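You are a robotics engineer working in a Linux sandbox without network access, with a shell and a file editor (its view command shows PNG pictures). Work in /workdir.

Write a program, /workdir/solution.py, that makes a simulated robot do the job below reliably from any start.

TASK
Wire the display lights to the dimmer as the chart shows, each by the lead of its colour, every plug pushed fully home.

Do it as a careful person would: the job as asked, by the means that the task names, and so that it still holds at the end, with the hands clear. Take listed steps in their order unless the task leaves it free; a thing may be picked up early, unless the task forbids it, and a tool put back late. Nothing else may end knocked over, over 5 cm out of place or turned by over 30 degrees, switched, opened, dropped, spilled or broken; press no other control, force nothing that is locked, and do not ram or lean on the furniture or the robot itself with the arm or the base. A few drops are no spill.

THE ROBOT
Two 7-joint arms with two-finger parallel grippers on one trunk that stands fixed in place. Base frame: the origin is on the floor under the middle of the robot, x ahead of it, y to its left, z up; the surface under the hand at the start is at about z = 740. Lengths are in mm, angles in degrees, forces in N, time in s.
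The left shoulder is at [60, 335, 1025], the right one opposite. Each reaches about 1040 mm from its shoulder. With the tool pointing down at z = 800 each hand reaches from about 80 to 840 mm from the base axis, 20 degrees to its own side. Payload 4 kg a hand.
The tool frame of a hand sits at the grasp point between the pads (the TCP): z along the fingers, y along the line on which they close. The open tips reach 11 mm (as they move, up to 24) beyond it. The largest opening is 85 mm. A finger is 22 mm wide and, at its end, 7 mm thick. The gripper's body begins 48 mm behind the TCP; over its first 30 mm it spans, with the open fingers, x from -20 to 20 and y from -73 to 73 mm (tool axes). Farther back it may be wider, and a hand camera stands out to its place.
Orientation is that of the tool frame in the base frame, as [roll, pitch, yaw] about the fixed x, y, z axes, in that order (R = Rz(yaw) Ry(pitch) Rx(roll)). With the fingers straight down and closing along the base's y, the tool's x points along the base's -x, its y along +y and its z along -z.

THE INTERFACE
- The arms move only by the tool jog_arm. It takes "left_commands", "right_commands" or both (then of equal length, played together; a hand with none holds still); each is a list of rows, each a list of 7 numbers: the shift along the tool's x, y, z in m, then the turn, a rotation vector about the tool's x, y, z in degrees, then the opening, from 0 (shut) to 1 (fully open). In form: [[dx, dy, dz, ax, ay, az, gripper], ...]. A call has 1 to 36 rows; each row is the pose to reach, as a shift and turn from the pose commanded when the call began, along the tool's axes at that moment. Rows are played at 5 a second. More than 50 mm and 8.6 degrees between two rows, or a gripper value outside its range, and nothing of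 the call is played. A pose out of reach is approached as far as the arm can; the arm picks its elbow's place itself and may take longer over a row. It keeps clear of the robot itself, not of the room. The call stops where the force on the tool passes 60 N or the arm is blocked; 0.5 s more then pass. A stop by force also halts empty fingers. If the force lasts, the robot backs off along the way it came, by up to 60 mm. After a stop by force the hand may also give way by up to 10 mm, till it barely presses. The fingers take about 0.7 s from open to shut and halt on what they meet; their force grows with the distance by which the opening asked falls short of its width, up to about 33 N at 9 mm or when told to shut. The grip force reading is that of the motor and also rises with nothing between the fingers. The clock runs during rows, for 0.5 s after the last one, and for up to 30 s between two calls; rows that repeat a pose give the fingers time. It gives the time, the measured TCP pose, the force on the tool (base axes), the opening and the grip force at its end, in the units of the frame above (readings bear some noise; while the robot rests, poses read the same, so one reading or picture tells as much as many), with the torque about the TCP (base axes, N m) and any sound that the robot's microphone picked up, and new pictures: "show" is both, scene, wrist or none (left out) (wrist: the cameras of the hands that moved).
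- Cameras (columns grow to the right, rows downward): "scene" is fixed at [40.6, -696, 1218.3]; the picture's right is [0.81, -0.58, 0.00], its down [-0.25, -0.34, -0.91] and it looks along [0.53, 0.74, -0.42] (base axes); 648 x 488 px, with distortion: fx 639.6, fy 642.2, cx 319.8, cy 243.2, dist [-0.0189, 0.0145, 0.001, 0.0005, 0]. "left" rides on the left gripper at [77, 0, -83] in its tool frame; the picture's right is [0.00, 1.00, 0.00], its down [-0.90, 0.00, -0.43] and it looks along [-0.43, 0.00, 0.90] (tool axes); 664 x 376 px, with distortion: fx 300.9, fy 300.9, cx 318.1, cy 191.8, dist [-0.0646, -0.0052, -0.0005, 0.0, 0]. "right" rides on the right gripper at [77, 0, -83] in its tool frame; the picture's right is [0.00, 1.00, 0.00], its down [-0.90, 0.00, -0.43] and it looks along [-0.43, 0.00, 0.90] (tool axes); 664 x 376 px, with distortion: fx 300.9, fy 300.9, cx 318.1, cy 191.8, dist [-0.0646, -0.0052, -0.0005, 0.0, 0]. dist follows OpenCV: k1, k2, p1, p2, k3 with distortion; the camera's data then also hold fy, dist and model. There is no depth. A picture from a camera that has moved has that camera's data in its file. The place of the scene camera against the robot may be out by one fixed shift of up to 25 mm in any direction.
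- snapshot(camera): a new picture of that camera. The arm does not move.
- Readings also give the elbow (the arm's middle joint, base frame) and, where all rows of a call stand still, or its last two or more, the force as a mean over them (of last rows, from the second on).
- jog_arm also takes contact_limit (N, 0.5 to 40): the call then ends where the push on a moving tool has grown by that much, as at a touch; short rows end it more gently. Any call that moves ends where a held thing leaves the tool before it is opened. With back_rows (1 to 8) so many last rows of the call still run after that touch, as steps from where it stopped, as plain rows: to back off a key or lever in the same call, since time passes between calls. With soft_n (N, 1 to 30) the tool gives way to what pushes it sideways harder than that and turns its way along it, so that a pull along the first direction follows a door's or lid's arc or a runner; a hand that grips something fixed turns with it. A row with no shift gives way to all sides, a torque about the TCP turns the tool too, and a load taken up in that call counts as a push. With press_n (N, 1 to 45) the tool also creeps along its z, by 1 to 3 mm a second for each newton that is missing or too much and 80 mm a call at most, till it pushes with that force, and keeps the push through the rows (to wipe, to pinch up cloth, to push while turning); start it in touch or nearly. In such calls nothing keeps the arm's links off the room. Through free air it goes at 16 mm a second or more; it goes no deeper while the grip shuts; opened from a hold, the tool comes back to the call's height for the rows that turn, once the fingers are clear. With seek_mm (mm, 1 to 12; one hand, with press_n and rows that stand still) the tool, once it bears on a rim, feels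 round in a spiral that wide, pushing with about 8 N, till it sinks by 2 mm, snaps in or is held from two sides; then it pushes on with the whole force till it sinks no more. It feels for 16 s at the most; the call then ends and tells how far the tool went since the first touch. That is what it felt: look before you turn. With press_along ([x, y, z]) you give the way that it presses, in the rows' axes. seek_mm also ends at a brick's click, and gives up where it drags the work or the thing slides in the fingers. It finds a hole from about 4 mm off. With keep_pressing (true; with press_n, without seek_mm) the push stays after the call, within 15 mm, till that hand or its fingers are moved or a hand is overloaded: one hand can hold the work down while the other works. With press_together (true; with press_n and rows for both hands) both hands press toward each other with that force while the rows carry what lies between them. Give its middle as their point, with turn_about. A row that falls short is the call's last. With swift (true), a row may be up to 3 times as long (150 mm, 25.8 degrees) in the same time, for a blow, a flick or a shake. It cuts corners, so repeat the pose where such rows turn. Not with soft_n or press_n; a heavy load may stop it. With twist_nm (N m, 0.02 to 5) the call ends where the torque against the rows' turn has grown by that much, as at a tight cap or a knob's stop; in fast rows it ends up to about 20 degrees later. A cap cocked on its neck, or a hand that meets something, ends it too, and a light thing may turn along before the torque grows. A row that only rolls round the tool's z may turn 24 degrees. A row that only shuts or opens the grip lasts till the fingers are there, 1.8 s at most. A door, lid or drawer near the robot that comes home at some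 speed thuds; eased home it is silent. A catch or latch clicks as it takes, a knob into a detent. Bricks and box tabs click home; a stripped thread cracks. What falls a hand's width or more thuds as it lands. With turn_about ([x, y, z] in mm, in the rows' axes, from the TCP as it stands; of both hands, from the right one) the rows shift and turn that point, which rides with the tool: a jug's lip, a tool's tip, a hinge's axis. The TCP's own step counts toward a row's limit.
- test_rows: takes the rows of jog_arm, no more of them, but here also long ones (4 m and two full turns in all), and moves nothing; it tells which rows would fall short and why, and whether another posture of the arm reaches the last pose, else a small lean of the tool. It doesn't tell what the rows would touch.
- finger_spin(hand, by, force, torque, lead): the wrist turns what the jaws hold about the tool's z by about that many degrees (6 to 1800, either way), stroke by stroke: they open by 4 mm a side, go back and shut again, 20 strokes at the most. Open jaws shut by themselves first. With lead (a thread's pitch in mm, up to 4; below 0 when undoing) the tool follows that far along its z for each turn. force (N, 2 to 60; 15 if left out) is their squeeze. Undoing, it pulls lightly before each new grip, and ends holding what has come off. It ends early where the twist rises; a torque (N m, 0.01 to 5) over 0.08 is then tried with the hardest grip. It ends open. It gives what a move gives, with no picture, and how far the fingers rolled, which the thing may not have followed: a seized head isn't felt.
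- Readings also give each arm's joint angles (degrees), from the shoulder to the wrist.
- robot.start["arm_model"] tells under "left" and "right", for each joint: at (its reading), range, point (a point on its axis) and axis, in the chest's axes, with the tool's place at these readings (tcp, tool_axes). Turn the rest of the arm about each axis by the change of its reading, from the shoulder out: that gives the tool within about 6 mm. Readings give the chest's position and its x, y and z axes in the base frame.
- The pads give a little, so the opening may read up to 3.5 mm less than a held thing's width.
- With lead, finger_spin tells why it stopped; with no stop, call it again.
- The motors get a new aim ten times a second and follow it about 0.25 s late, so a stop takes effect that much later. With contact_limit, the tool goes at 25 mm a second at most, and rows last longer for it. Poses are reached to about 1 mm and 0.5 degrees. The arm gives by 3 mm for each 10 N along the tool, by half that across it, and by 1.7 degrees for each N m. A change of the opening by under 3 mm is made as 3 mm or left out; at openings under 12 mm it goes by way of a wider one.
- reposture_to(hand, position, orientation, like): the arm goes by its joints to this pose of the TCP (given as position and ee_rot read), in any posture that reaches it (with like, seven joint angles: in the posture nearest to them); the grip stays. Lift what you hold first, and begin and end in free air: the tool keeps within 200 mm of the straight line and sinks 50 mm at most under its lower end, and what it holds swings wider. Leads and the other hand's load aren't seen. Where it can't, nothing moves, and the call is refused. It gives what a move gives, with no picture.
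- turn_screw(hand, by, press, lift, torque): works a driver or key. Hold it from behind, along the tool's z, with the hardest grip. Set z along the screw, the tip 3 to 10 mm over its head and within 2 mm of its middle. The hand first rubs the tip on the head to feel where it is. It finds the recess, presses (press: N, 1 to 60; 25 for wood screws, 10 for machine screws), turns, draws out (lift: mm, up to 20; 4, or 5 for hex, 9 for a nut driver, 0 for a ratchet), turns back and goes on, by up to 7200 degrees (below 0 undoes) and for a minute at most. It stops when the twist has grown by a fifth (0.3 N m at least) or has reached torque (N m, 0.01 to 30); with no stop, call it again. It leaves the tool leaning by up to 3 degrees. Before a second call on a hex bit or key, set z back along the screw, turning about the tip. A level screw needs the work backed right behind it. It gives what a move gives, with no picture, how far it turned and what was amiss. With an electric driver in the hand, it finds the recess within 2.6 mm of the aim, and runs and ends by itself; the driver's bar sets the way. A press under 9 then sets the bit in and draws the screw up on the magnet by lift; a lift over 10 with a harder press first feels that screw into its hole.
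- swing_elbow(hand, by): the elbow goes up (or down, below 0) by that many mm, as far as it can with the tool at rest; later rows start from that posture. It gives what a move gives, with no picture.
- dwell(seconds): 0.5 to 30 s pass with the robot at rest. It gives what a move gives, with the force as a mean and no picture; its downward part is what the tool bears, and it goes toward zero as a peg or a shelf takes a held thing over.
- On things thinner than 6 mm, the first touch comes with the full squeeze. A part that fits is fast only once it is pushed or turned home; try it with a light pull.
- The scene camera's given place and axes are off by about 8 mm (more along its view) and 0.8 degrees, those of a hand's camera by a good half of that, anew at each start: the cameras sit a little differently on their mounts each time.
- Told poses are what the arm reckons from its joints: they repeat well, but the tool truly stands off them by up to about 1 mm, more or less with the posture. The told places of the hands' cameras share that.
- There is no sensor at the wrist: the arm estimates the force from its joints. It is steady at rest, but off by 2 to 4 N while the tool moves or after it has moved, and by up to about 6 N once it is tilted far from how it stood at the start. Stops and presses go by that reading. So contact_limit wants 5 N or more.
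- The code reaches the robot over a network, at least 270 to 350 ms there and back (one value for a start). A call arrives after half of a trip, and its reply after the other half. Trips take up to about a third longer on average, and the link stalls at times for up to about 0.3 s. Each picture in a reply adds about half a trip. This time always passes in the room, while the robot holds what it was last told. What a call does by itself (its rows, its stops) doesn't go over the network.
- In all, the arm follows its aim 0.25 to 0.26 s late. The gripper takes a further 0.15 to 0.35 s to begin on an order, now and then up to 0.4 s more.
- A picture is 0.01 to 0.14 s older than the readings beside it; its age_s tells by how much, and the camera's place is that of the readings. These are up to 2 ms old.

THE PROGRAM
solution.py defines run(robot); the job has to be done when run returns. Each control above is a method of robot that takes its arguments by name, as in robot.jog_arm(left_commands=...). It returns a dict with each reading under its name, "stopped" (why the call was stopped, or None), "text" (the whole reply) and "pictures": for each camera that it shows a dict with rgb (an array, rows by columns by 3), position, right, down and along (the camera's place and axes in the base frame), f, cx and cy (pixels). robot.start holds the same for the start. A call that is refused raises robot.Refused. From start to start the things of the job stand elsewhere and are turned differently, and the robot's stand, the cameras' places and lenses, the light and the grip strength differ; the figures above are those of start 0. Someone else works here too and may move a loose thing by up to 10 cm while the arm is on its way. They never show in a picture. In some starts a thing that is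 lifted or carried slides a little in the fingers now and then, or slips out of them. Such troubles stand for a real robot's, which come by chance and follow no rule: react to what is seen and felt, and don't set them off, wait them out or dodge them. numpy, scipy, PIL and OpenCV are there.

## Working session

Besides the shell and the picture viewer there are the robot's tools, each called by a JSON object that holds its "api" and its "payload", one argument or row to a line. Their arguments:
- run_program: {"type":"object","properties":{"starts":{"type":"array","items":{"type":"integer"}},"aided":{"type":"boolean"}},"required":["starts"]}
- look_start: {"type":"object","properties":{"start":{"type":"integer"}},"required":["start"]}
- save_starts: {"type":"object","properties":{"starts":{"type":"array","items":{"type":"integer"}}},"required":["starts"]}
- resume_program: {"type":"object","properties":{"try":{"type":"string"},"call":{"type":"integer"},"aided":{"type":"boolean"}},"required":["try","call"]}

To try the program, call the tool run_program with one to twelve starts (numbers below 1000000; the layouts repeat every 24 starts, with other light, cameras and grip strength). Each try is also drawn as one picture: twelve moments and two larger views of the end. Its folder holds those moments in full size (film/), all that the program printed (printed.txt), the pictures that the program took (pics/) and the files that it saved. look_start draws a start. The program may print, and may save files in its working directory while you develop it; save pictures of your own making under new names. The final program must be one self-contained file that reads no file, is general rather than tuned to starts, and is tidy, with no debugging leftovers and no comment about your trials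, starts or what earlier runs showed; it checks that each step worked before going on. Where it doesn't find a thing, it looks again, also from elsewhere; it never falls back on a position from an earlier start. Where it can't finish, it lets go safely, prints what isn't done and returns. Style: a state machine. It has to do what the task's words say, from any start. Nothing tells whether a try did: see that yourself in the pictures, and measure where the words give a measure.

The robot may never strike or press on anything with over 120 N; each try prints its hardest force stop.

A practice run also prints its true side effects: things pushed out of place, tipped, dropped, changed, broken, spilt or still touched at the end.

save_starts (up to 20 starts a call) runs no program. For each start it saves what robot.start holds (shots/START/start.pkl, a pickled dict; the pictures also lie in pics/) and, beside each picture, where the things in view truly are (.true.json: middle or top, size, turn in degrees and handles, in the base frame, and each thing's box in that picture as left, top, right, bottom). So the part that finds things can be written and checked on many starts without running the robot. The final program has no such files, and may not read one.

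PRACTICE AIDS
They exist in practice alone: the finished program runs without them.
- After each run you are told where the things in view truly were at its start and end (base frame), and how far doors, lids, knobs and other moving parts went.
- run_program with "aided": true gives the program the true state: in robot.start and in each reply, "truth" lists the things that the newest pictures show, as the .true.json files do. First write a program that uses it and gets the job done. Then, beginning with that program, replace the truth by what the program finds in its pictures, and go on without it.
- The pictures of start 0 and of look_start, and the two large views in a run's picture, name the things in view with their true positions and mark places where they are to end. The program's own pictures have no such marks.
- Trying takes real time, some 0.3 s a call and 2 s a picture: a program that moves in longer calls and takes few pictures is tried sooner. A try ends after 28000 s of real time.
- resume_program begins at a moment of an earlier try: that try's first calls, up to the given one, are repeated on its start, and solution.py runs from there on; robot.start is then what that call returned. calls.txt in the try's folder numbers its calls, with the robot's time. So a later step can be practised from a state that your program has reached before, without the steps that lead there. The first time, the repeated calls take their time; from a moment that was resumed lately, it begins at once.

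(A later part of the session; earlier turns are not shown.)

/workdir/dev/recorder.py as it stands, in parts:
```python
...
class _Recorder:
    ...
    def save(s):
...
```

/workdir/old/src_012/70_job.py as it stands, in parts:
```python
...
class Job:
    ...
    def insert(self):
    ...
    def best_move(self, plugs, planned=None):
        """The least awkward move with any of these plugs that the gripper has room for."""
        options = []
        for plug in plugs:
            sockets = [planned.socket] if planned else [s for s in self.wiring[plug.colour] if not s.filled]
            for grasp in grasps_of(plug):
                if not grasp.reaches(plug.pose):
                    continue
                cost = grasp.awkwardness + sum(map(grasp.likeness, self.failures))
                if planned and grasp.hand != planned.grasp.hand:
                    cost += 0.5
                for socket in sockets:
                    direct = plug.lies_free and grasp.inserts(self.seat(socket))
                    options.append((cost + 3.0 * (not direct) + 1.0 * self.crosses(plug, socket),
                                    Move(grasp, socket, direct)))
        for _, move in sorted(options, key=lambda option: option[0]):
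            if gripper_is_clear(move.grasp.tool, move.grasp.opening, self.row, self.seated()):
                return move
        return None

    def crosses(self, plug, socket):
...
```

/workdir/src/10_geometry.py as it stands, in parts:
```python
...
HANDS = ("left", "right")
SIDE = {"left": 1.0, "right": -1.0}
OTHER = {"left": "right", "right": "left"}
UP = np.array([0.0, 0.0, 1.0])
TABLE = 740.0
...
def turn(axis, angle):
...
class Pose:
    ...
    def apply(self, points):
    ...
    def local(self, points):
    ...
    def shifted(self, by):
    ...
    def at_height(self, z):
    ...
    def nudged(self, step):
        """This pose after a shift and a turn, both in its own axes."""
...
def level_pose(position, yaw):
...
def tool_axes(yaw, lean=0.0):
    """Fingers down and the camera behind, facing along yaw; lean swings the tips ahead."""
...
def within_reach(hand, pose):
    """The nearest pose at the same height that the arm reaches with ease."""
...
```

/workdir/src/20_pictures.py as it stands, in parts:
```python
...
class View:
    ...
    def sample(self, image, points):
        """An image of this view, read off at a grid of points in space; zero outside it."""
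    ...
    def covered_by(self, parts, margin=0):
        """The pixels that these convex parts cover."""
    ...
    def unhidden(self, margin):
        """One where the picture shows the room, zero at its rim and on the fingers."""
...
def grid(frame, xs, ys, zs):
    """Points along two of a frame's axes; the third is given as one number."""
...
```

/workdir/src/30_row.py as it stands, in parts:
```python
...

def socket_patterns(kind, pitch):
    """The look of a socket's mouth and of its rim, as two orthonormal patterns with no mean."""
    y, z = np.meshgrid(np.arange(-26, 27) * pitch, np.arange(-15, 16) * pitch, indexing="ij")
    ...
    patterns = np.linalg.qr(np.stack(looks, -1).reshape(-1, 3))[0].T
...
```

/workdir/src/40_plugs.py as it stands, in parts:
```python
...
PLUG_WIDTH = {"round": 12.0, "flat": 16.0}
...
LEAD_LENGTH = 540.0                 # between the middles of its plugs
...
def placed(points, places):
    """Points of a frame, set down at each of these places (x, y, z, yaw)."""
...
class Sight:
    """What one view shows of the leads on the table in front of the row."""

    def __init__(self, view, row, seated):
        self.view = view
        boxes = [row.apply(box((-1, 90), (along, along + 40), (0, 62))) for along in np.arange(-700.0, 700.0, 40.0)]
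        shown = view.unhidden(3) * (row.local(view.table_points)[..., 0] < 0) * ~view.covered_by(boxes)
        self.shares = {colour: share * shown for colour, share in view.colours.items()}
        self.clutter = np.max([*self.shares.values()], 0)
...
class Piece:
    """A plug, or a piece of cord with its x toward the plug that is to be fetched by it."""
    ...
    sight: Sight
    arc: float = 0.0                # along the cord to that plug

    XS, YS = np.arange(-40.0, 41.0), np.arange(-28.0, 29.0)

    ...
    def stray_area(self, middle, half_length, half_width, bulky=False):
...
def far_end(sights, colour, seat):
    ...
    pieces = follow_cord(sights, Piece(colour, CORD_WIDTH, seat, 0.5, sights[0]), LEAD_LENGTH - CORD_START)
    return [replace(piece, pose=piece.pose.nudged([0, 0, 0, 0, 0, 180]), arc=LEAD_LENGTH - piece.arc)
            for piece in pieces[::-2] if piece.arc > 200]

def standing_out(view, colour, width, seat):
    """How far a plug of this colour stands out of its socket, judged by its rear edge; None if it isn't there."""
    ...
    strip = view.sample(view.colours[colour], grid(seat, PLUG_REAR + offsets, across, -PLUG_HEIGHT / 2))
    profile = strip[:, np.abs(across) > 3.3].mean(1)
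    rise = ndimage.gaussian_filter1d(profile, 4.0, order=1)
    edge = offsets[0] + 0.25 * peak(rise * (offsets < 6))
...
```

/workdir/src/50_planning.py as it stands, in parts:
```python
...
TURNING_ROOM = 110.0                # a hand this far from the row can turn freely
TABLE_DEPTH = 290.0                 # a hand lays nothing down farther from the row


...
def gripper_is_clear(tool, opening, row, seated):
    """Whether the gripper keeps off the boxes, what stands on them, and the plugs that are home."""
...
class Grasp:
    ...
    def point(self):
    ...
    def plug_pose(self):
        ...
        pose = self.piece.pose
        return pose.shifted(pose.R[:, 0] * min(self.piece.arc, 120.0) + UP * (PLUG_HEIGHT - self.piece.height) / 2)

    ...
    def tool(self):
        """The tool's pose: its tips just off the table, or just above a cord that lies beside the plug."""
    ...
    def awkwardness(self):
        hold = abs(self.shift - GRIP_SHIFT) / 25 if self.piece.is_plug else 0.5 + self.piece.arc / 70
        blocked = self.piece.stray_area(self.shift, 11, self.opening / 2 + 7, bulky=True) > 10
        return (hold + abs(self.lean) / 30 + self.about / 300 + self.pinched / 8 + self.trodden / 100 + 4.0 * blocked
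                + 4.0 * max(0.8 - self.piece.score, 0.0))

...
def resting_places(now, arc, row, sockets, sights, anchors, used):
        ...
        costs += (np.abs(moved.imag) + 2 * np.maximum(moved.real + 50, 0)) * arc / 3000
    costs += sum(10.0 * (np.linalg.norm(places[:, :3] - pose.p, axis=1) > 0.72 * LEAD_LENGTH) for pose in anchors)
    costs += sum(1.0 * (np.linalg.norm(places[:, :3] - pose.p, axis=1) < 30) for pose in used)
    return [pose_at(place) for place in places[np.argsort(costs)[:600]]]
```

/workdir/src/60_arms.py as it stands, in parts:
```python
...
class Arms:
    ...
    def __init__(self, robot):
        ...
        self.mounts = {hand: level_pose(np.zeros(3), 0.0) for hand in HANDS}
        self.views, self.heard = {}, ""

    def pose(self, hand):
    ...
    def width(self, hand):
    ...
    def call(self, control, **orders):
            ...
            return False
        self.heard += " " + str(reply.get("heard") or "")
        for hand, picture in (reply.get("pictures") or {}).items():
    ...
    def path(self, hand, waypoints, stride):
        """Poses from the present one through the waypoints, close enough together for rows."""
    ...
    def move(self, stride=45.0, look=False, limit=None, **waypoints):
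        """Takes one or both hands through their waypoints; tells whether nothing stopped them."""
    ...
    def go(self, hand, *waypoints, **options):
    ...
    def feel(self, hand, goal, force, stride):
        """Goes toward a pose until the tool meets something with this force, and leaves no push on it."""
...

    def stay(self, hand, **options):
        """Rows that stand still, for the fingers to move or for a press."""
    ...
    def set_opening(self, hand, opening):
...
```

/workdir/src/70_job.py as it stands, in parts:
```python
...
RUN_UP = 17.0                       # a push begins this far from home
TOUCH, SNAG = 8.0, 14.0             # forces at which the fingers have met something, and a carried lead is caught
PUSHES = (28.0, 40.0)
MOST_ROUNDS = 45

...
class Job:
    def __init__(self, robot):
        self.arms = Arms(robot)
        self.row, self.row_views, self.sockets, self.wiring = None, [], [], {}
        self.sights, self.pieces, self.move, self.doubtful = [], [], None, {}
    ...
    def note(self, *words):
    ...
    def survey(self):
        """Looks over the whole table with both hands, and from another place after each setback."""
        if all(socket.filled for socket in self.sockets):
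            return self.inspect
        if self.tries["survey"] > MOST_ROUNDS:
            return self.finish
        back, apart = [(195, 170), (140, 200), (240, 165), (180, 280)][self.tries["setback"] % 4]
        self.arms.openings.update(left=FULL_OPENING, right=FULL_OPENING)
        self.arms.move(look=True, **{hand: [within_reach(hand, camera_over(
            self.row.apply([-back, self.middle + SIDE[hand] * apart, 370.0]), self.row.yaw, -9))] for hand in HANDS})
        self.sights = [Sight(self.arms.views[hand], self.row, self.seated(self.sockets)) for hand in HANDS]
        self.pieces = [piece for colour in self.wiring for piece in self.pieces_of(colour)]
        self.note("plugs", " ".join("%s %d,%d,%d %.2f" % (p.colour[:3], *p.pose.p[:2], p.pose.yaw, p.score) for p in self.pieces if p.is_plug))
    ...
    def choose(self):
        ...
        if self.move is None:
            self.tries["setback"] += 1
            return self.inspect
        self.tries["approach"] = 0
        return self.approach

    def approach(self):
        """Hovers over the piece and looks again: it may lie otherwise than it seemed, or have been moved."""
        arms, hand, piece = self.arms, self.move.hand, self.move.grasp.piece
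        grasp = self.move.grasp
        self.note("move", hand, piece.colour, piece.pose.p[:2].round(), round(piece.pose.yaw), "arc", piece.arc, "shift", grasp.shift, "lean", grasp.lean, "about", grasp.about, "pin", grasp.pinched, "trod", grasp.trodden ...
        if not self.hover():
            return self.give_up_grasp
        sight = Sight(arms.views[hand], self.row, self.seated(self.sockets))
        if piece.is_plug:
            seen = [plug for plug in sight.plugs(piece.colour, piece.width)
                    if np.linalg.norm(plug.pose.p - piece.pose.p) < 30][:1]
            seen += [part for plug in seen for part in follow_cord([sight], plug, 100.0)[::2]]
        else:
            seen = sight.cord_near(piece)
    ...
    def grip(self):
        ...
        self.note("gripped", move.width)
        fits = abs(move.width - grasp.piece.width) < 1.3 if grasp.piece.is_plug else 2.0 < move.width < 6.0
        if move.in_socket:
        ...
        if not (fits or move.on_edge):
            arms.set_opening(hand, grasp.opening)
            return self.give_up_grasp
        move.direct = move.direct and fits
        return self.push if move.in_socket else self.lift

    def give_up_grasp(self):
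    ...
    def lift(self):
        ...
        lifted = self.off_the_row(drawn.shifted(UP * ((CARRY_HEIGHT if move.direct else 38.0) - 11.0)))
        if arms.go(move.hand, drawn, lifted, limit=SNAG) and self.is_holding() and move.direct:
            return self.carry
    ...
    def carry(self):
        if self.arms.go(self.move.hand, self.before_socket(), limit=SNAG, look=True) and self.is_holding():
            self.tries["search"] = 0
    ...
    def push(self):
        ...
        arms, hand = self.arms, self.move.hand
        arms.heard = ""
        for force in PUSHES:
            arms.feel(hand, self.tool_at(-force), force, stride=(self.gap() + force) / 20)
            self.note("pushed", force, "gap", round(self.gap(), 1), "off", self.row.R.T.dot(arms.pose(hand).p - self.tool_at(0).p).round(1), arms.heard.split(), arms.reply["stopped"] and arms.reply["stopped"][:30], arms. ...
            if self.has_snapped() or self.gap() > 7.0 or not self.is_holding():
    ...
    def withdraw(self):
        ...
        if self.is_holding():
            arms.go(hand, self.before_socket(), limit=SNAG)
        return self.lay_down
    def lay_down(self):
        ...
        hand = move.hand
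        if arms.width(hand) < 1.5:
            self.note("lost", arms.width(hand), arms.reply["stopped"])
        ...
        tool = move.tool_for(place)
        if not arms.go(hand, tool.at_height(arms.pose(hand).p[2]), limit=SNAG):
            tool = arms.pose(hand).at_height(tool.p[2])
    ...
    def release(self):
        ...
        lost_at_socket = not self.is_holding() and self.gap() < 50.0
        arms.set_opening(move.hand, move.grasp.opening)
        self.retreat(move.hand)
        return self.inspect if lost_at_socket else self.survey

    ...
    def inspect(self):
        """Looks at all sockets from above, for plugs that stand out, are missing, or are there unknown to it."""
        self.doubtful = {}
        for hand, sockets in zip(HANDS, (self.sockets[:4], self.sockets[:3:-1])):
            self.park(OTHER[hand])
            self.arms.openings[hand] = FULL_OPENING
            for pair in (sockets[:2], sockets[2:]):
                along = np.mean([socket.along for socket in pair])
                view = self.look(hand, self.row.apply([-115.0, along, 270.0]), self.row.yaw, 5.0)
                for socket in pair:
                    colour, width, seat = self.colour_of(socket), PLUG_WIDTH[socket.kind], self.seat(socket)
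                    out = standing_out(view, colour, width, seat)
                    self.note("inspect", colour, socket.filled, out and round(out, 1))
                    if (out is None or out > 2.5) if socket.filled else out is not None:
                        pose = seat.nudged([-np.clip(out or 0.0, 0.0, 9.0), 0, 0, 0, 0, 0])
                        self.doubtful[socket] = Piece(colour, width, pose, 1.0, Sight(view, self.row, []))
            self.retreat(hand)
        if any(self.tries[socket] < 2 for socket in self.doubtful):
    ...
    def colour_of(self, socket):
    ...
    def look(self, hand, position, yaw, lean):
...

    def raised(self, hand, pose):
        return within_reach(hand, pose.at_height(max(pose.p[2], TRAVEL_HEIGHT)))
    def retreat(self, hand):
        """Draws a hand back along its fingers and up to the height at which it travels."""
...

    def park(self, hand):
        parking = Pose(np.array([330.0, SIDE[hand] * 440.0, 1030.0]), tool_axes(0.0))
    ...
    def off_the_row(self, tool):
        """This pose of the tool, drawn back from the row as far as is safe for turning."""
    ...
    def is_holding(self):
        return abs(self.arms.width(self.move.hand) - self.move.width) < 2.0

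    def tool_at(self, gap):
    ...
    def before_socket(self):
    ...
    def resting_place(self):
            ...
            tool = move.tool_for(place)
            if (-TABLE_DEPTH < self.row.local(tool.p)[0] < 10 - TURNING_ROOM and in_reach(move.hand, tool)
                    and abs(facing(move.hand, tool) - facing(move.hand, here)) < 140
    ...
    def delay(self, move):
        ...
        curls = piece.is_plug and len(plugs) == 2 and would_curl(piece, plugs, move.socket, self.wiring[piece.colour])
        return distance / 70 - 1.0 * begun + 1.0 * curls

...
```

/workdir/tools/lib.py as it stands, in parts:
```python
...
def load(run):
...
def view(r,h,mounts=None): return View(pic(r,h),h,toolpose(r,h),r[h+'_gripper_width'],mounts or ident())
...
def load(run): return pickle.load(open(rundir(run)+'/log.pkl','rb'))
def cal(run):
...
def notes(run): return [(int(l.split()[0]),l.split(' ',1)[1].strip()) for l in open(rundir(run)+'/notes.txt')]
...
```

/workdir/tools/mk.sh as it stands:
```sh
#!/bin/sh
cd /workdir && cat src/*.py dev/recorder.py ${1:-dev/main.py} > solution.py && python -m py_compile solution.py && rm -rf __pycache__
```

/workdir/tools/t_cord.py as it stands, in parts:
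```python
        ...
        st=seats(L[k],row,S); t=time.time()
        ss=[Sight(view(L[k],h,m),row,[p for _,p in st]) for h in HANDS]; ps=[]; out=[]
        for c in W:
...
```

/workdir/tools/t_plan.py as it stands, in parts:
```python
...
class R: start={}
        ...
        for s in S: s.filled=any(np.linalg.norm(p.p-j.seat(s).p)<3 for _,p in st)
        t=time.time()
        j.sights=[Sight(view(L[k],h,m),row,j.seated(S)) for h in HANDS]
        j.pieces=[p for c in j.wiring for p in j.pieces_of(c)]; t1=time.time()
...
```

```bash
cd /workdir && cp -r src old/src_013
python - <<'EOF'
import re
def sub(path, old, new, n=1):
    s=open(path).read(); assert s.count(old)>=1,(path,old); open(path,'w').write(s.replace(old,new) if n==0 else s.replace(old,new,n))
# ---- row
sub('src/30_row.py','''def socket_patterns(''','''def table_depth(views, row):
    """How far the pale table top reaches from the row toward the robot, as far as these views show it."""
    xs, ys = np.arange(-450.0, -150.0), np.arange(-280.0, 280.0, 4.0)
    strips = [view.sample(view.grey, grid(row, xs, row.local(view.pose.p)[1] + ys, 0.0)) for view in views]
    profile = np.median(np.hstack(strips), 1)
    return -float(xs[np.argmax(profile > 0.82 * np.median(profile[-60:]))])


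def socket_patterns(''')
# ---- plugs
p='src/40_plugs.py'
sub(p,'''    def __init__(self, view, row, seated):
        self.view = view
''','''    def __init__(self, view, row, depth, seated):
        self.view, self.edge = view, row.nudged([-depth, 0, 0, 0, 0, 0])
''')
sub(p,'''        shown = view.unhidden(3) * (row.local(view.table_points)[..., 0] < 0) * ~view.covered_by(boxes)
''','''        ahead = row.local(view.table_points)[..., 0]
        shown = view.unhidden(3) * (ahead < 0) * (ahead > -depth) * ~view.covered_by(boxes)
''')
sub(p,'''    arc: float = 0.0                # along the cord to that plug
''','''    arc: float = 0.0                # along the cord to that plug
    hangs: bool = False             # the cord runs on over the table's edge
''')
sub(p,'''    return [replace(piece, pose=piece.pose.nudged([0, 0, 0, 0, 0, 180]), arc=LEAD_LENGTH - piece.arc)
''','''    hangs = any(piece.sight.edge.local(piece.pose.p)[0] < 20 for piece in pieces[-1:])
    return [replace(piece, pose=piece.pose.nudged([0, 0, 0, 0, 0, 180]), arc=LEAD_LENGTH - piece.arc, hangs=hangs)
''')
sub(p,'''    profile = strip[:, np.abs(across) > 3.3].mean(1)
''','''    profile = np.minimum(strip[:, across < -3.3].mean(1), strip[:, across > 3.3].mean(1))
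''')
# ---- planning
p='src/50_planning.py'
sub(p,'''TABLE_DEPTH = 290.0                 # a hand lays nothing down farther from the row
''','''TRAIL = 120.0                       # a plug that is held by its cord is taken to trail at most this far from the fingers
''')
sub(p,"min(self.piece.arc, 120.0)","min(self.piece.arc, TRAIL)")
sub(p,'''        blocked = self.piece.stray_area(self.shift, 11, self.opening / 2 + 7, bulky=True) > 10
''','''        blocked = self.trodden > 125 or self.piece.stray_area(self.shift, 11, self.opening / 2 + 7, bulky=True) > 10
''')
sub(p,'''                + 4.0 * max(0.8 - self.piece.score, 0.0))''','''                + 4.0 * max(0.8 - self.piece.score, 0.0) + 0.4 * self.piece.hangs * (SIDE[self.hand] * self.point[1] < 0))''')
sub(p,'''    costs += sum(10.0 * (np.linalg.norm(places[:, :3] - pose.p, axis=1) > 0.72 * LEAD_LENGTH) for pose in anchors)
''','''    fingers = placed(np.array([[-min(arc, TRAIL), 0.0, 0.0]]), places)[:, 0]
    costs += sum(np.maximum(np.linalg.norm(fingers - pose.p, axis=1) - 0.72 * (LEAD_LENGTH - arc), 0) / 4 for pose in anchors)
''')
# ---- arms
p='src/60_arms.py'
sub(p,'self.views, self.heard = {}, ""','self.views, self.heard = {}, set()')
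sub(p,'''self.heard += " " + str(reply.get("heard") or "")''','''self.heard |= {sound for sound in ("snap", "pop") if sound in str(reply.get("heard"))}''')
sub(p,'''    def stay(self''','''    def tow(self, hand, *waypoints, force):
        """Carries a lead along; where it is caught, the hand goes back a little to leave it slack."""
        start = self.pose(hand)
        if self.go(hand, *waypoints, limit=force):
            return True
        back = start.p - self.pose(hand).p
        self.go(hand, self.pose(hand).shifted(back * 20.0 / max(np.linalg.norm(back), 20.0)), stride=10.0)
        return False

    def stay(self''')
# ---- job
p='src/70_job.py'
sub(p,'''TOUCH, SNAG = 8.0, 14.0             # forces at which the fingers have met something, and a carried lead is caught
''','''TOUCH, SNAG = 8.0, 14.0             # forces at which the fingers have met something, and a carried lead is caught
EMPTY = 0.6                         # shut fingers that read less than this hold nothing
''')
sub(p,"self.row, self.row_views, self.sockets, self.wiring = None, [], [], {}","self.row, self.depth, self.row_views, self.sockets, self.wiring = None, 0.0, [], [], {}")
sub(p,'''        if all(socket.filled for socket in self.sockets):
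            return self.inspect
        if self.tries["survey"] > MOST_ROUNDS:
            return self.finish
''','''        if self.tries["survey"] > MOST_ROUNDS:
            return self.finish
        if all(socket.filled for socket in self.sockets) or "pop" in self.arms.heard:
            return self.inspect
''')
sub(p,'''        self.sights = [Sight(self.arms.views[hand], self.row, self.seated(self.sockets)) for hand in HANDS]
''','''        self.depth = max(self.depth, table_depth(self.arms.views.values(), self.row))
        self.sights = [self.sight(hand) for hand in HANDS]
''')
sub(p,"sight = Sight(arms.views[hand], self.row, self.seated(self.sockets))","sight = self.sight(hand)")
sub(p,"else 2.0 < move.width < 6.0","else EMPTY < move.width < 6.0")
sub(p,'''            arms.set_opening(hand, grasp.opening)
            return self.give_up_grasp
        move.direct = move.direct and fits
        return self.push if move.in_socket else self.lift
''','''            return self.give_up_grasp
        move.direct = move.direct and fits
        return self.push if move.in_socket else self.haul if grasp.piece.hangs else self.lift
''')
sub(p,'''        self.tries["setback"] += 1
        for hand in HANDS:
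            self.retreat(hand)
        return self.survey
''','''        self.tries["setback"] += 1
        self.let_go()
        self.retreat(OTHER[self.move.hand])
        return self.survey

    def haul(self):
        """Draws a hanging plug onto the table: its cord is raised over the lead's other plug and laid down to one side."""
        arms, hand, grasp = self.arms, self.move.hand, self.move.grasp
        start, seat = arms.pose(hand), self.seated(self.wiring[grasp.piece.colour])[0]
        radius = 0.85 * np.linalg.norm(grasp.point - seat.p)
        self.note("haul", round(radius))
        way = [seat.apply(radius * turn("z", 180.0 - SIDE[hand] * swing) @ turn("y", -rise)[:, 0])
               for swing, rise in ((0, 25), (0, 50), (0, 72), (60, 45), (62, 10))]
        self.failed_grasps.append(grasp)
        arms.tow(hand, *[within_reach(hand, start.shifted(point - grasp.point)) for point in way], force=SNAG)
        arms.feel(hand, self.off_the_row(arms.pose(hand)).at_height(start.p[2] + 5.0), TOUCH, stride=5.0)
        return self.release
''')
sub(p,"if arms.go(move.hand, drawn, lifted, limit=SNAG) and","if arms.tow(move.hand, drawn, lifted, force=SNAG) and")
sub(p,"if self.arms.go(self.move.hand, self.before_socket(), limit=SNAG, look=True) and self.is_holding():","if self.arms.tow(self.move.hand, self.before_socket(), force=SNAG) and self.is_holding():")
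sub(p,'arms.heard = ""','arms.heard.discard("snap")')
sub(p,"arms.heard.split()","sorted(arms.heard)",0)
sub(p,"arms.go(hand, self.before_socket(), limit=SNAG)","arms.tow(hand, self.before_socket(), force=SNAG)")
sub(p,"if arms.width(hand) < 1.5:","if arms.width(hand) < EMPTY:")
sub(p,"if not arms.go(hand, tool.at_height(arms.pose(hand).p[2]), limit=SNAG):","if not arms.tow(hand, tool.at_height(arms.pose(hand).p[2]), force=SNAG):")
sub(p,'''        arms.set_opening(move.hand, move.grasp.opening)
        self.retreat(move.hand)
        return''','''        if move.socket.filled:
            arms.set_opening(move.hand, move.grasp.opening)
            self.retreat(move.hand)
        else:
            self.let_go()
        return''')
sub(p,'''        self.doubtful = {}
        for hand, sockets''','''        self.doubtful = {}
        self.arms.heard.discard("pop")
        for hand, sockets''')
sub(p,"Sight(view, self.row, []))","Sight(view, self.row, self.depth, []))")
sub(p,'''    def raised(self''','''    def sight(self, hand):
        return Sight(self.arms.views[hand], self.row, self.depth, self.seated(self.sockets))

    def raised(self''')
sub(p,'''    def park(self''','''    def let_go(self):
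        """Spreads the fingers as they rise from among the leads, so that nothing wedges between them or clings to them."""
        arms, hand, seated = self.arms, self.move.hand, self.seated(self.sockets)
        for rise in (25.0, 45.0, 55.0):
            here = arms.pose(hand)
            if here.p[2] > TABLE + 140.0:
                break
            opening = next((wide for wide in (70.0, 45.0) if gripper_is_clear(here, wide, self.row, seated)), self.move.grasp.opening)
            if opening > arms.openings[hand]:
                arms.set_opening(hand, opening)
            if not arms.go(hand, within_reach(hand, here.nudged([0, 0, -rise, 0, 0, 0])), limit=TOUCH):
                self.note("tangled", arms.reply[hand + "_force"])
                arms.go(hand, self.off_the_row(arms.pose(hand).shifted(self.row.R[:, 0] * 30)), limit=TOUCH)
        self.retreat(hand)

    def park(self''')
sub(p,'''        return abs(self.arms.width(self.move.hand) - self.move.width) < 2.0
''','''        return max(self.move.width - 2.0, EMPTY) < self.arms.width(self.move.hand) < self.move.width + 2.0
''')
sub(p,"(-TABLE_DEPTH < self.row","(-self.depth < self.row")
sub(p,"return distance / 70 - 1.0 * begun + 1.0 * curls","return distance / 70 - 1.0 * begun + 1.0 * curls - 7.0 * (piece.hangs and not plugs)")
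EOF
sed -i 's/Sight(view(L\[k\],h,m),row,j.seated(S))/Sight(view(L[k],h,m),row,j.depth,j.seated(S))/; s/^        t=time.time()$/        t=time.time(); j.depth=287/' tools/t_plan.py
sed -i 's/Sight(view(L\[k\],h,m),row,\[/Sight(view(L[k],h,m),row,287,[/' tools/t_cord.py
python tools/t_plan.py 013_start1:110,152,162,191 013_start3:133 013_start10:133; python - <<'EOF'
import sys; sys.path.insert(0,'/workdir/tools')
from lib import *
for s in (0,1,2,3,4,5,6,7,9,10,11,21):
    run='013_start%d'%s; L=load(run); N=notes(run); row,m,S=cal(run)
    print(run,[round(table_depth([view(L[k],h,m) for h in HANDS],row)) for k,t in N if t.startswith('plugs')])
    out=[]
    C=['blue','black','red','blue','yellow','black','red','yellow']; n=0
    for k,t in N:
        if t=='STATE inspect': n=0
        if t.startswith('inspect'):
            order=S[:4]+S[:3:-1]; s_=order[n]; h='left' if n<4 else 'right'; n+=1
            o=standing_out(view(L[k],h,m),t.split()[1],PLUG_WIDTH[s_.kind],row@level_pose([-14,s_.along,30],0))
            if t.split()[2]=='True' or o is not None: out.append('%s%s>%s'%(t.split()[1][:3],t.split()[3],o and round(o,1)))
    print('   ',*out)
EOF
```

```text
013_start1 110 0.7 0.1 0.3 42 right black [ 378. -143.  742.] -168 arc 258.0 sh 0.0 lean 0.0 0.0 pin 0 0 False 180 cost 6.89 place [ 419. -120.  746.] 142
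013_start1 152 0.2 0.0 0.1 4 left black [ 418. -129.  742.] -162 arc 300.0 sh 0.0 lean 0.0 0.0 pin 0 0 False 180 cost 7.49 place [419. -80. 746.] -137
013_start1 162 0.2 0.0 0.1 7 right black [ 378. -140.  742.] -174 arc 258.0 sh 0.0 lean 0.0 0.0 pin 0 0 False 180 cost 6.89 place [ 419. -100.  746.] 136
013_start1 191 0.2 0.0 0.1 5 left black [410.  12. 742.] 174 arc 288.0 sh 0.0 lean 0.0 0.0 pin 0 0 False 180 cost 7.31 place [459.  40. 746.] -136
013_start3 133 0.2 0.0 0.1 8 left yellow [525. 252. 742.] 96 arc 282.0 sh 0.0 lean 0.0 0.0 pin 0 19 False -320 cost 7.42 place [530. 140. 746.] 96
013_start10 133 0.2 0.0 0.1 13 left black [ 359. -183.  746.] 68 arc 0.0 sh -4.0 lean 0.0 0.0 pin 0 47 True 180 cost 0.47 place [ 408. -180.  746.] 68
013_start0 [288, 287, 288, 288, 287, 287, 288, 288, 288, 288, 287, 288, 287]
    blu-1.1>-1.3 bla-0.3>None red-0.1>-0.3 blu-0.1>-0.2 yel-0.5>-0.6 red-0.8>-0.9 bla0.2>0.1 yel-0.3>-0.6
013_start1 [287, 287, 287, 287, 287, 286, 287, 287, 252, 254, 253, 253, 287, 286, 287, 253, 256, 287, 286, 286, 253, 287, 286, 286, 286, 253, 254, 287]
    blu-1.0>-1.0 bla-1.0>None red-0.7>-1.1 blu-1.1>-1.1 yel-0.8>-0.8 red-0.6>-0.6 blaNone>None yel-0.6>-0.6 blu-0.6>-0.6 bla-1.0>None red-0.8>-0.7 blu-0.7>-0.7 yel-0.8>-0.8 red-0.8>-0.7 bla-1.2>-1.2 yel-0.3>-0.3
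013_start2 [286, 286, 286, 286, 286, 286, 286, 286, 250, 287, 286, 286, 249, 251, 250, 287]
    bluNone>None bla-0.9>None red-1.1>-1.1 blu0.2>0.3 yel-0.7>-0.6 red-1.1>-1.1 bla-1.2>-1.3 yel-0.6>-0.6 blu-1.0>-1.1 bla-0.8>-0.9 red-0.7>-0.7 blu0.3>0.2 yel-0.7>-0.8 red-1.3>-1.4 bla-1.2>-1.1 yel-0.9>-1.0
013_start3 [286, 287, 287, 287, 257, 288, 287, 287, 288, 287, 287, 286, 286]
    blu-0.8>-0.9 bla-1.1>None red-0.3>-0.8 blu-0.3>-0.4 yel-0.6>-0.6 red-0.8>-0.9 bla-1.2>-1.6 yelNone>None blu-0.7>-0.8 bla14.4>None red-0.3>-0.7 blu-0.6>-0.9 yel-0.8>-0.7 red-1.4>-1.4 bla-2.0>-2.4 yel-1.4>-1.5 blu-0.6>-0.6 bla-0.7>-0.8 red-0.8>-1.6 blu-0.6>-0.7 yel-0.6>-0.6 red-1.7>-1.8 bla-1.2>-1.3 yel-1.4>-1.4
013_start4 [287, 288, 288, 288, 288, 288, 288, 287, 252, 258, 253, 255, 254]
    blu-0.5>-0.6 bla13.2>None red-0.3>-0.2 blu-0.0>-0.1 yel-0.8>-0.7 red-1.1>None bla0.6>None yel-0.5>-0.4 blu-0.7>-0.8 bla-0.7>-0.9 red-0.6>-0.4 blu-0.5>-0.5 yel-0.7>-0.7 red-1.1>-1.2 bla0.6>0.6 yel-0.4>-0.4
013_start5 [287, 287, 287, 287, 287, 287, 251, 251, 252, 250, 252, 253]
    blu-0.5>-1.1 bla-0.9>None red-0.8>-0.6 blu-0.7>-0.8 yel-0.8>-0.7 red-0.6>-0.6 bla-1.2>-1.5 yel-0.8>-1.0
013_start6 [286, 286, 286, 286, 286, 286, 286, 286, 286, 286, 286, 286]
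    blu-1.2>-1.2 bla7.9>None red-0.7>-0.9 blu-0.9>-0.8 yel-1.2>-1.1 red14.8>None bla-1.1>-1.1 yel-0.9>-1.0 blu-1.4>-1.3 bla-1.0>None red-0.9>-1.2 blu-0.9>-0.8 yel-1.6>-1.6 red15.9>None bla-1.2>-1.2 yel-0.6>-0.7 blu-1.5>-1.5 bla-1.3>-1.4 red-1.0>-1.6 blu-1.2>-1.2 yel-1.3>-1.3 red-1.1>-1.3 bla-1.8>-1.8 yel-1.4>-1.2
013_start7 [286, 286, 286, 286, 286, 286, 287, 287, 286, 286]
    blu-0.7>-0.7 bla-0.5>-0.5 red-0.4>-0.5 blu-0.3>-0.2 yel-0.8>-0.8 red-1.4>-1.6 bla-1.2>-1.4 yel-0.9>-0.9
013_start9 [286, 286, 286, 286, 286, 286, 286, 248, 287, 287, 287, 286, 286, 286, 286]
    blu-0.7>-0.8 bla-0.4>None red-0.8>-0.8 blu-0.7>-0.9 yel-1.3>-1.4 red-1.3>-1.4 bla-0.9>-1.3 yel-0.7>-0.7
013_start10 [288, 288, 288, 288, 288, 288, 288, 288, 288, 256, 288, 288, 288, 288]
    blu-0.1>-0.0 bla0.0>-0.0 red-0.3>-0.2 blu-0.5>-0.4 yel-0.4>-0.3 red-0.5>-0.7 bla-1.1>-1.0 yel-0.4>-0.4
013_start11 [286, 286, 286, 286, 286, 286, 286, 286, 286]
    blu-0.6>-0.7 bla-0.3>-0.4 red-0.9>-0.9 blu-0.8>-0.9 yel-1.7>-1.7 red-1.8>-1.8 bla-1.8>-1.8 yel-0.9>-1.2
013_start21 [287, 287, 287, 287, 287, 288, 287, 287, 287, 287, 287, 287, 287, 287, 287]
    blu-0.1>-0.2 bla-0.3>-0.3 red-0.5>-0.9 blu-0.1>-0.5 yel-0.7>-0.7 red-1.1>-1.0 bla-1.0>-1.1 yel-0.8>-0.9
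```

View /workdir/view/a.png

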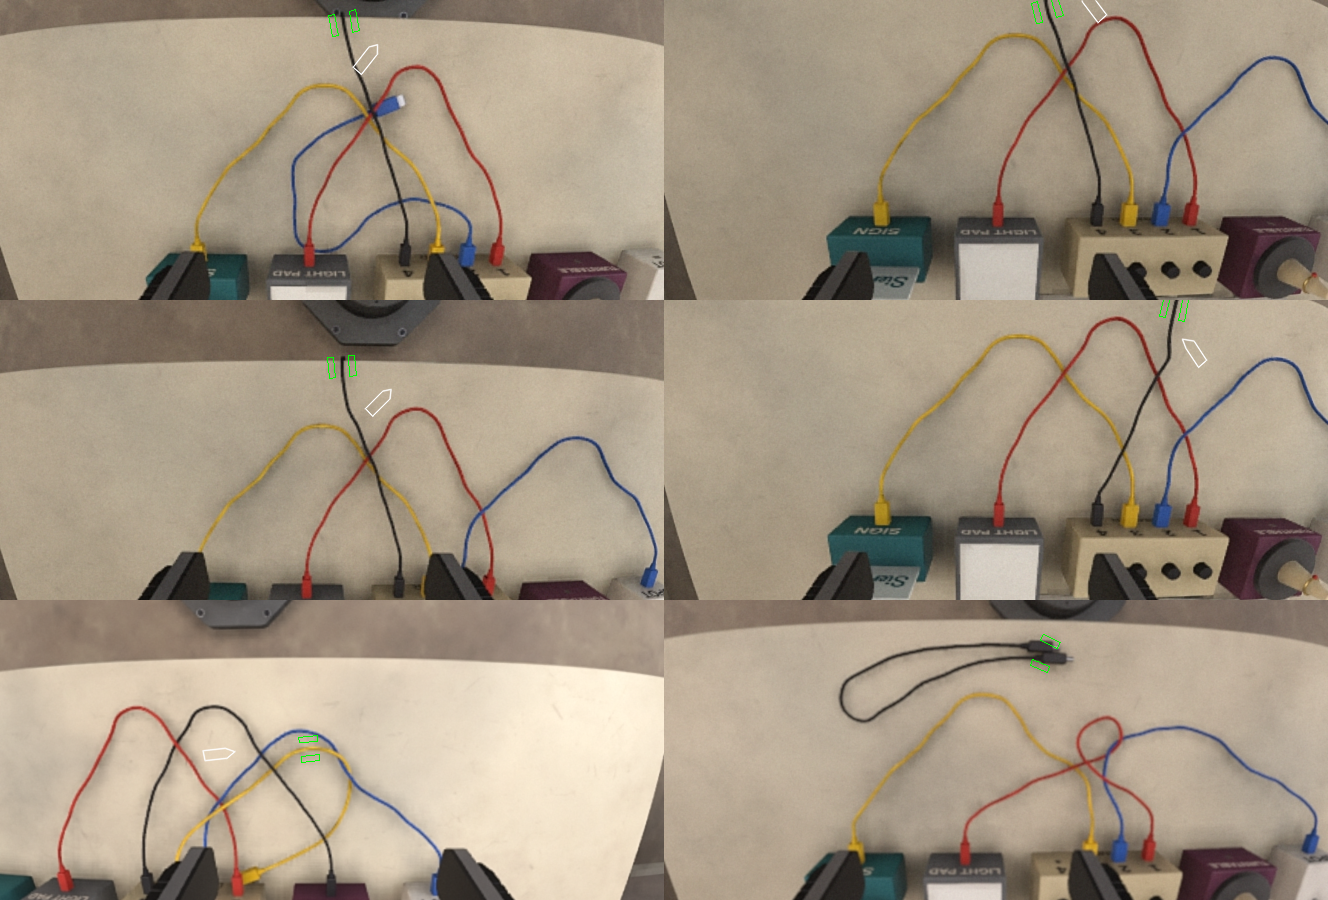

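```bash
cd /workdir && cat > tools/sub.py <<'EOF'
def sub(path, old, new, n=1):
    s=open(path).read(); assert s.count(old)>=1,(path,old); open(path,'w').write(s.replace(old,new) if n==0 else s.replace(old,new,n))
EOF
python - <<'EOF'
exec(open('tools/sub.py').read())
sub('src/40_plugs.py',"piece.pose.p)[0] < 20 for","piece.pose.p)[0] < 50 for")
p='src/70_job.py'
sub(p,'''            for pair in (sockets[:2], sockets[2:]):
                along = np.mean([socket.along for socket in pair])
                view = self.look(hand, self.row.apply([-115.0, along, 270.0]), self.row.yaw, 5.0)
                for socket in pair:
                    colour, width, seat = self.colour_of(socket), PLUG_WIDTH[socket.kind], self.seat(socket)
                    out = standing_out(view, colour, width, seat)
                    self.note("inspect", colour, socket.filled, out and round(out, 1))
                    if (out is None or out > 2.5) if socket.filled else out is not None:
                        pose = seat.nudged([-np.clip(out or 0.0, 0.0, 9.0), 0, 0, 0, 0, 0])
                        self.doubtful[socket] = Piece(colour, width, pose, 1.0, Sight(view, self.row, self.depth, []))
''','''            for socket in sockets:
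                view = self.look(hand, self.row.apply([-115.0, socket.along, 270.0]), self.row.yaw, 5.0)
                colour, width, seat = self.colour_of(socket), PLUG_WIDTH[socket.kind], self.seat(socket)
                out = standing_out(view, colour, width, seat)
                self.note("inspect", colour, socket.filled, out and round(out, 1))
                if (out is None or out > 2.5) if socket.filled else out is not None:
                    pose = seat.nudged([-np.clip(out or 0.0, 0.0, 9.0), 0, 0, 0, 0, 0])
                    self.doubtful[socket] = Piece(colour, width, pose, 1.0, Sight(view, self.row, self.depth, []))
''')
EOF
cat > dev/ex9.py <<'EOF'

class DevJob(Job):
    dropped=None
    def survey(self):
        if self.arms.reply['time']>520: return self.finish
        if self.dropped and all(s.filled for s in self.wiring[self.dropped]):
            if self.tries['inspect']: return self.finish
            return self.inspect
        return super().survey()
    def lift(self):
        m=self.move; c=m.grasp.piece.colour; home=self.seated(self.wiring[c])
        if self.dropped or not home or not m.grasp.piece.is_plug: return super().lift()
        self.dropped=c; arms=self.arms; h=m.hand
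        here=arms.pose(h); up=self.off_the_row(here.shifted(UP*60))
        goal=within_reach(h,Pose(np.array([max(self.row.p[0]-400,250),home[0].p[1]-SIDE[h]*30,TABLE+60]),tool_axes(SIDE[h]*-160)))
        arms.go(h,up,goal,limit=14,look=True)
        self.note('tangled drop',arms.pose(h).p.round())
        arms.set_opening(h,80); arms.go(h,arms.pose(h).shifted(UP*100)); self.retreat(h)
        return self.survey
    def haul(self):
        r=super().haul(); self.arms.go(self.move.hand,self.arms.pose(self.move.hand),look=True); return r
def run(robot):
    robot=_Recorder(robot); job=DevJob(robot)
    try: job.run()
    finally:
        print({k:v for k,v in job.tries.items() if k in ('survey','haul','lay_down','give_up_grasp','withdraw','inspect','reseat','roll')})
        robot.save(); _pk.dump(((job.row.p,job.row.R) if job.row else None,{h:(m.p,m.R) for h,m in job.arms.mounts.items()},[(s.kind,s.along) for s in job.sockets]),open('cal2.pkl','wb'))
EOF
tools/mk.sh dev/ex9.py
```

```text
(no output)
```

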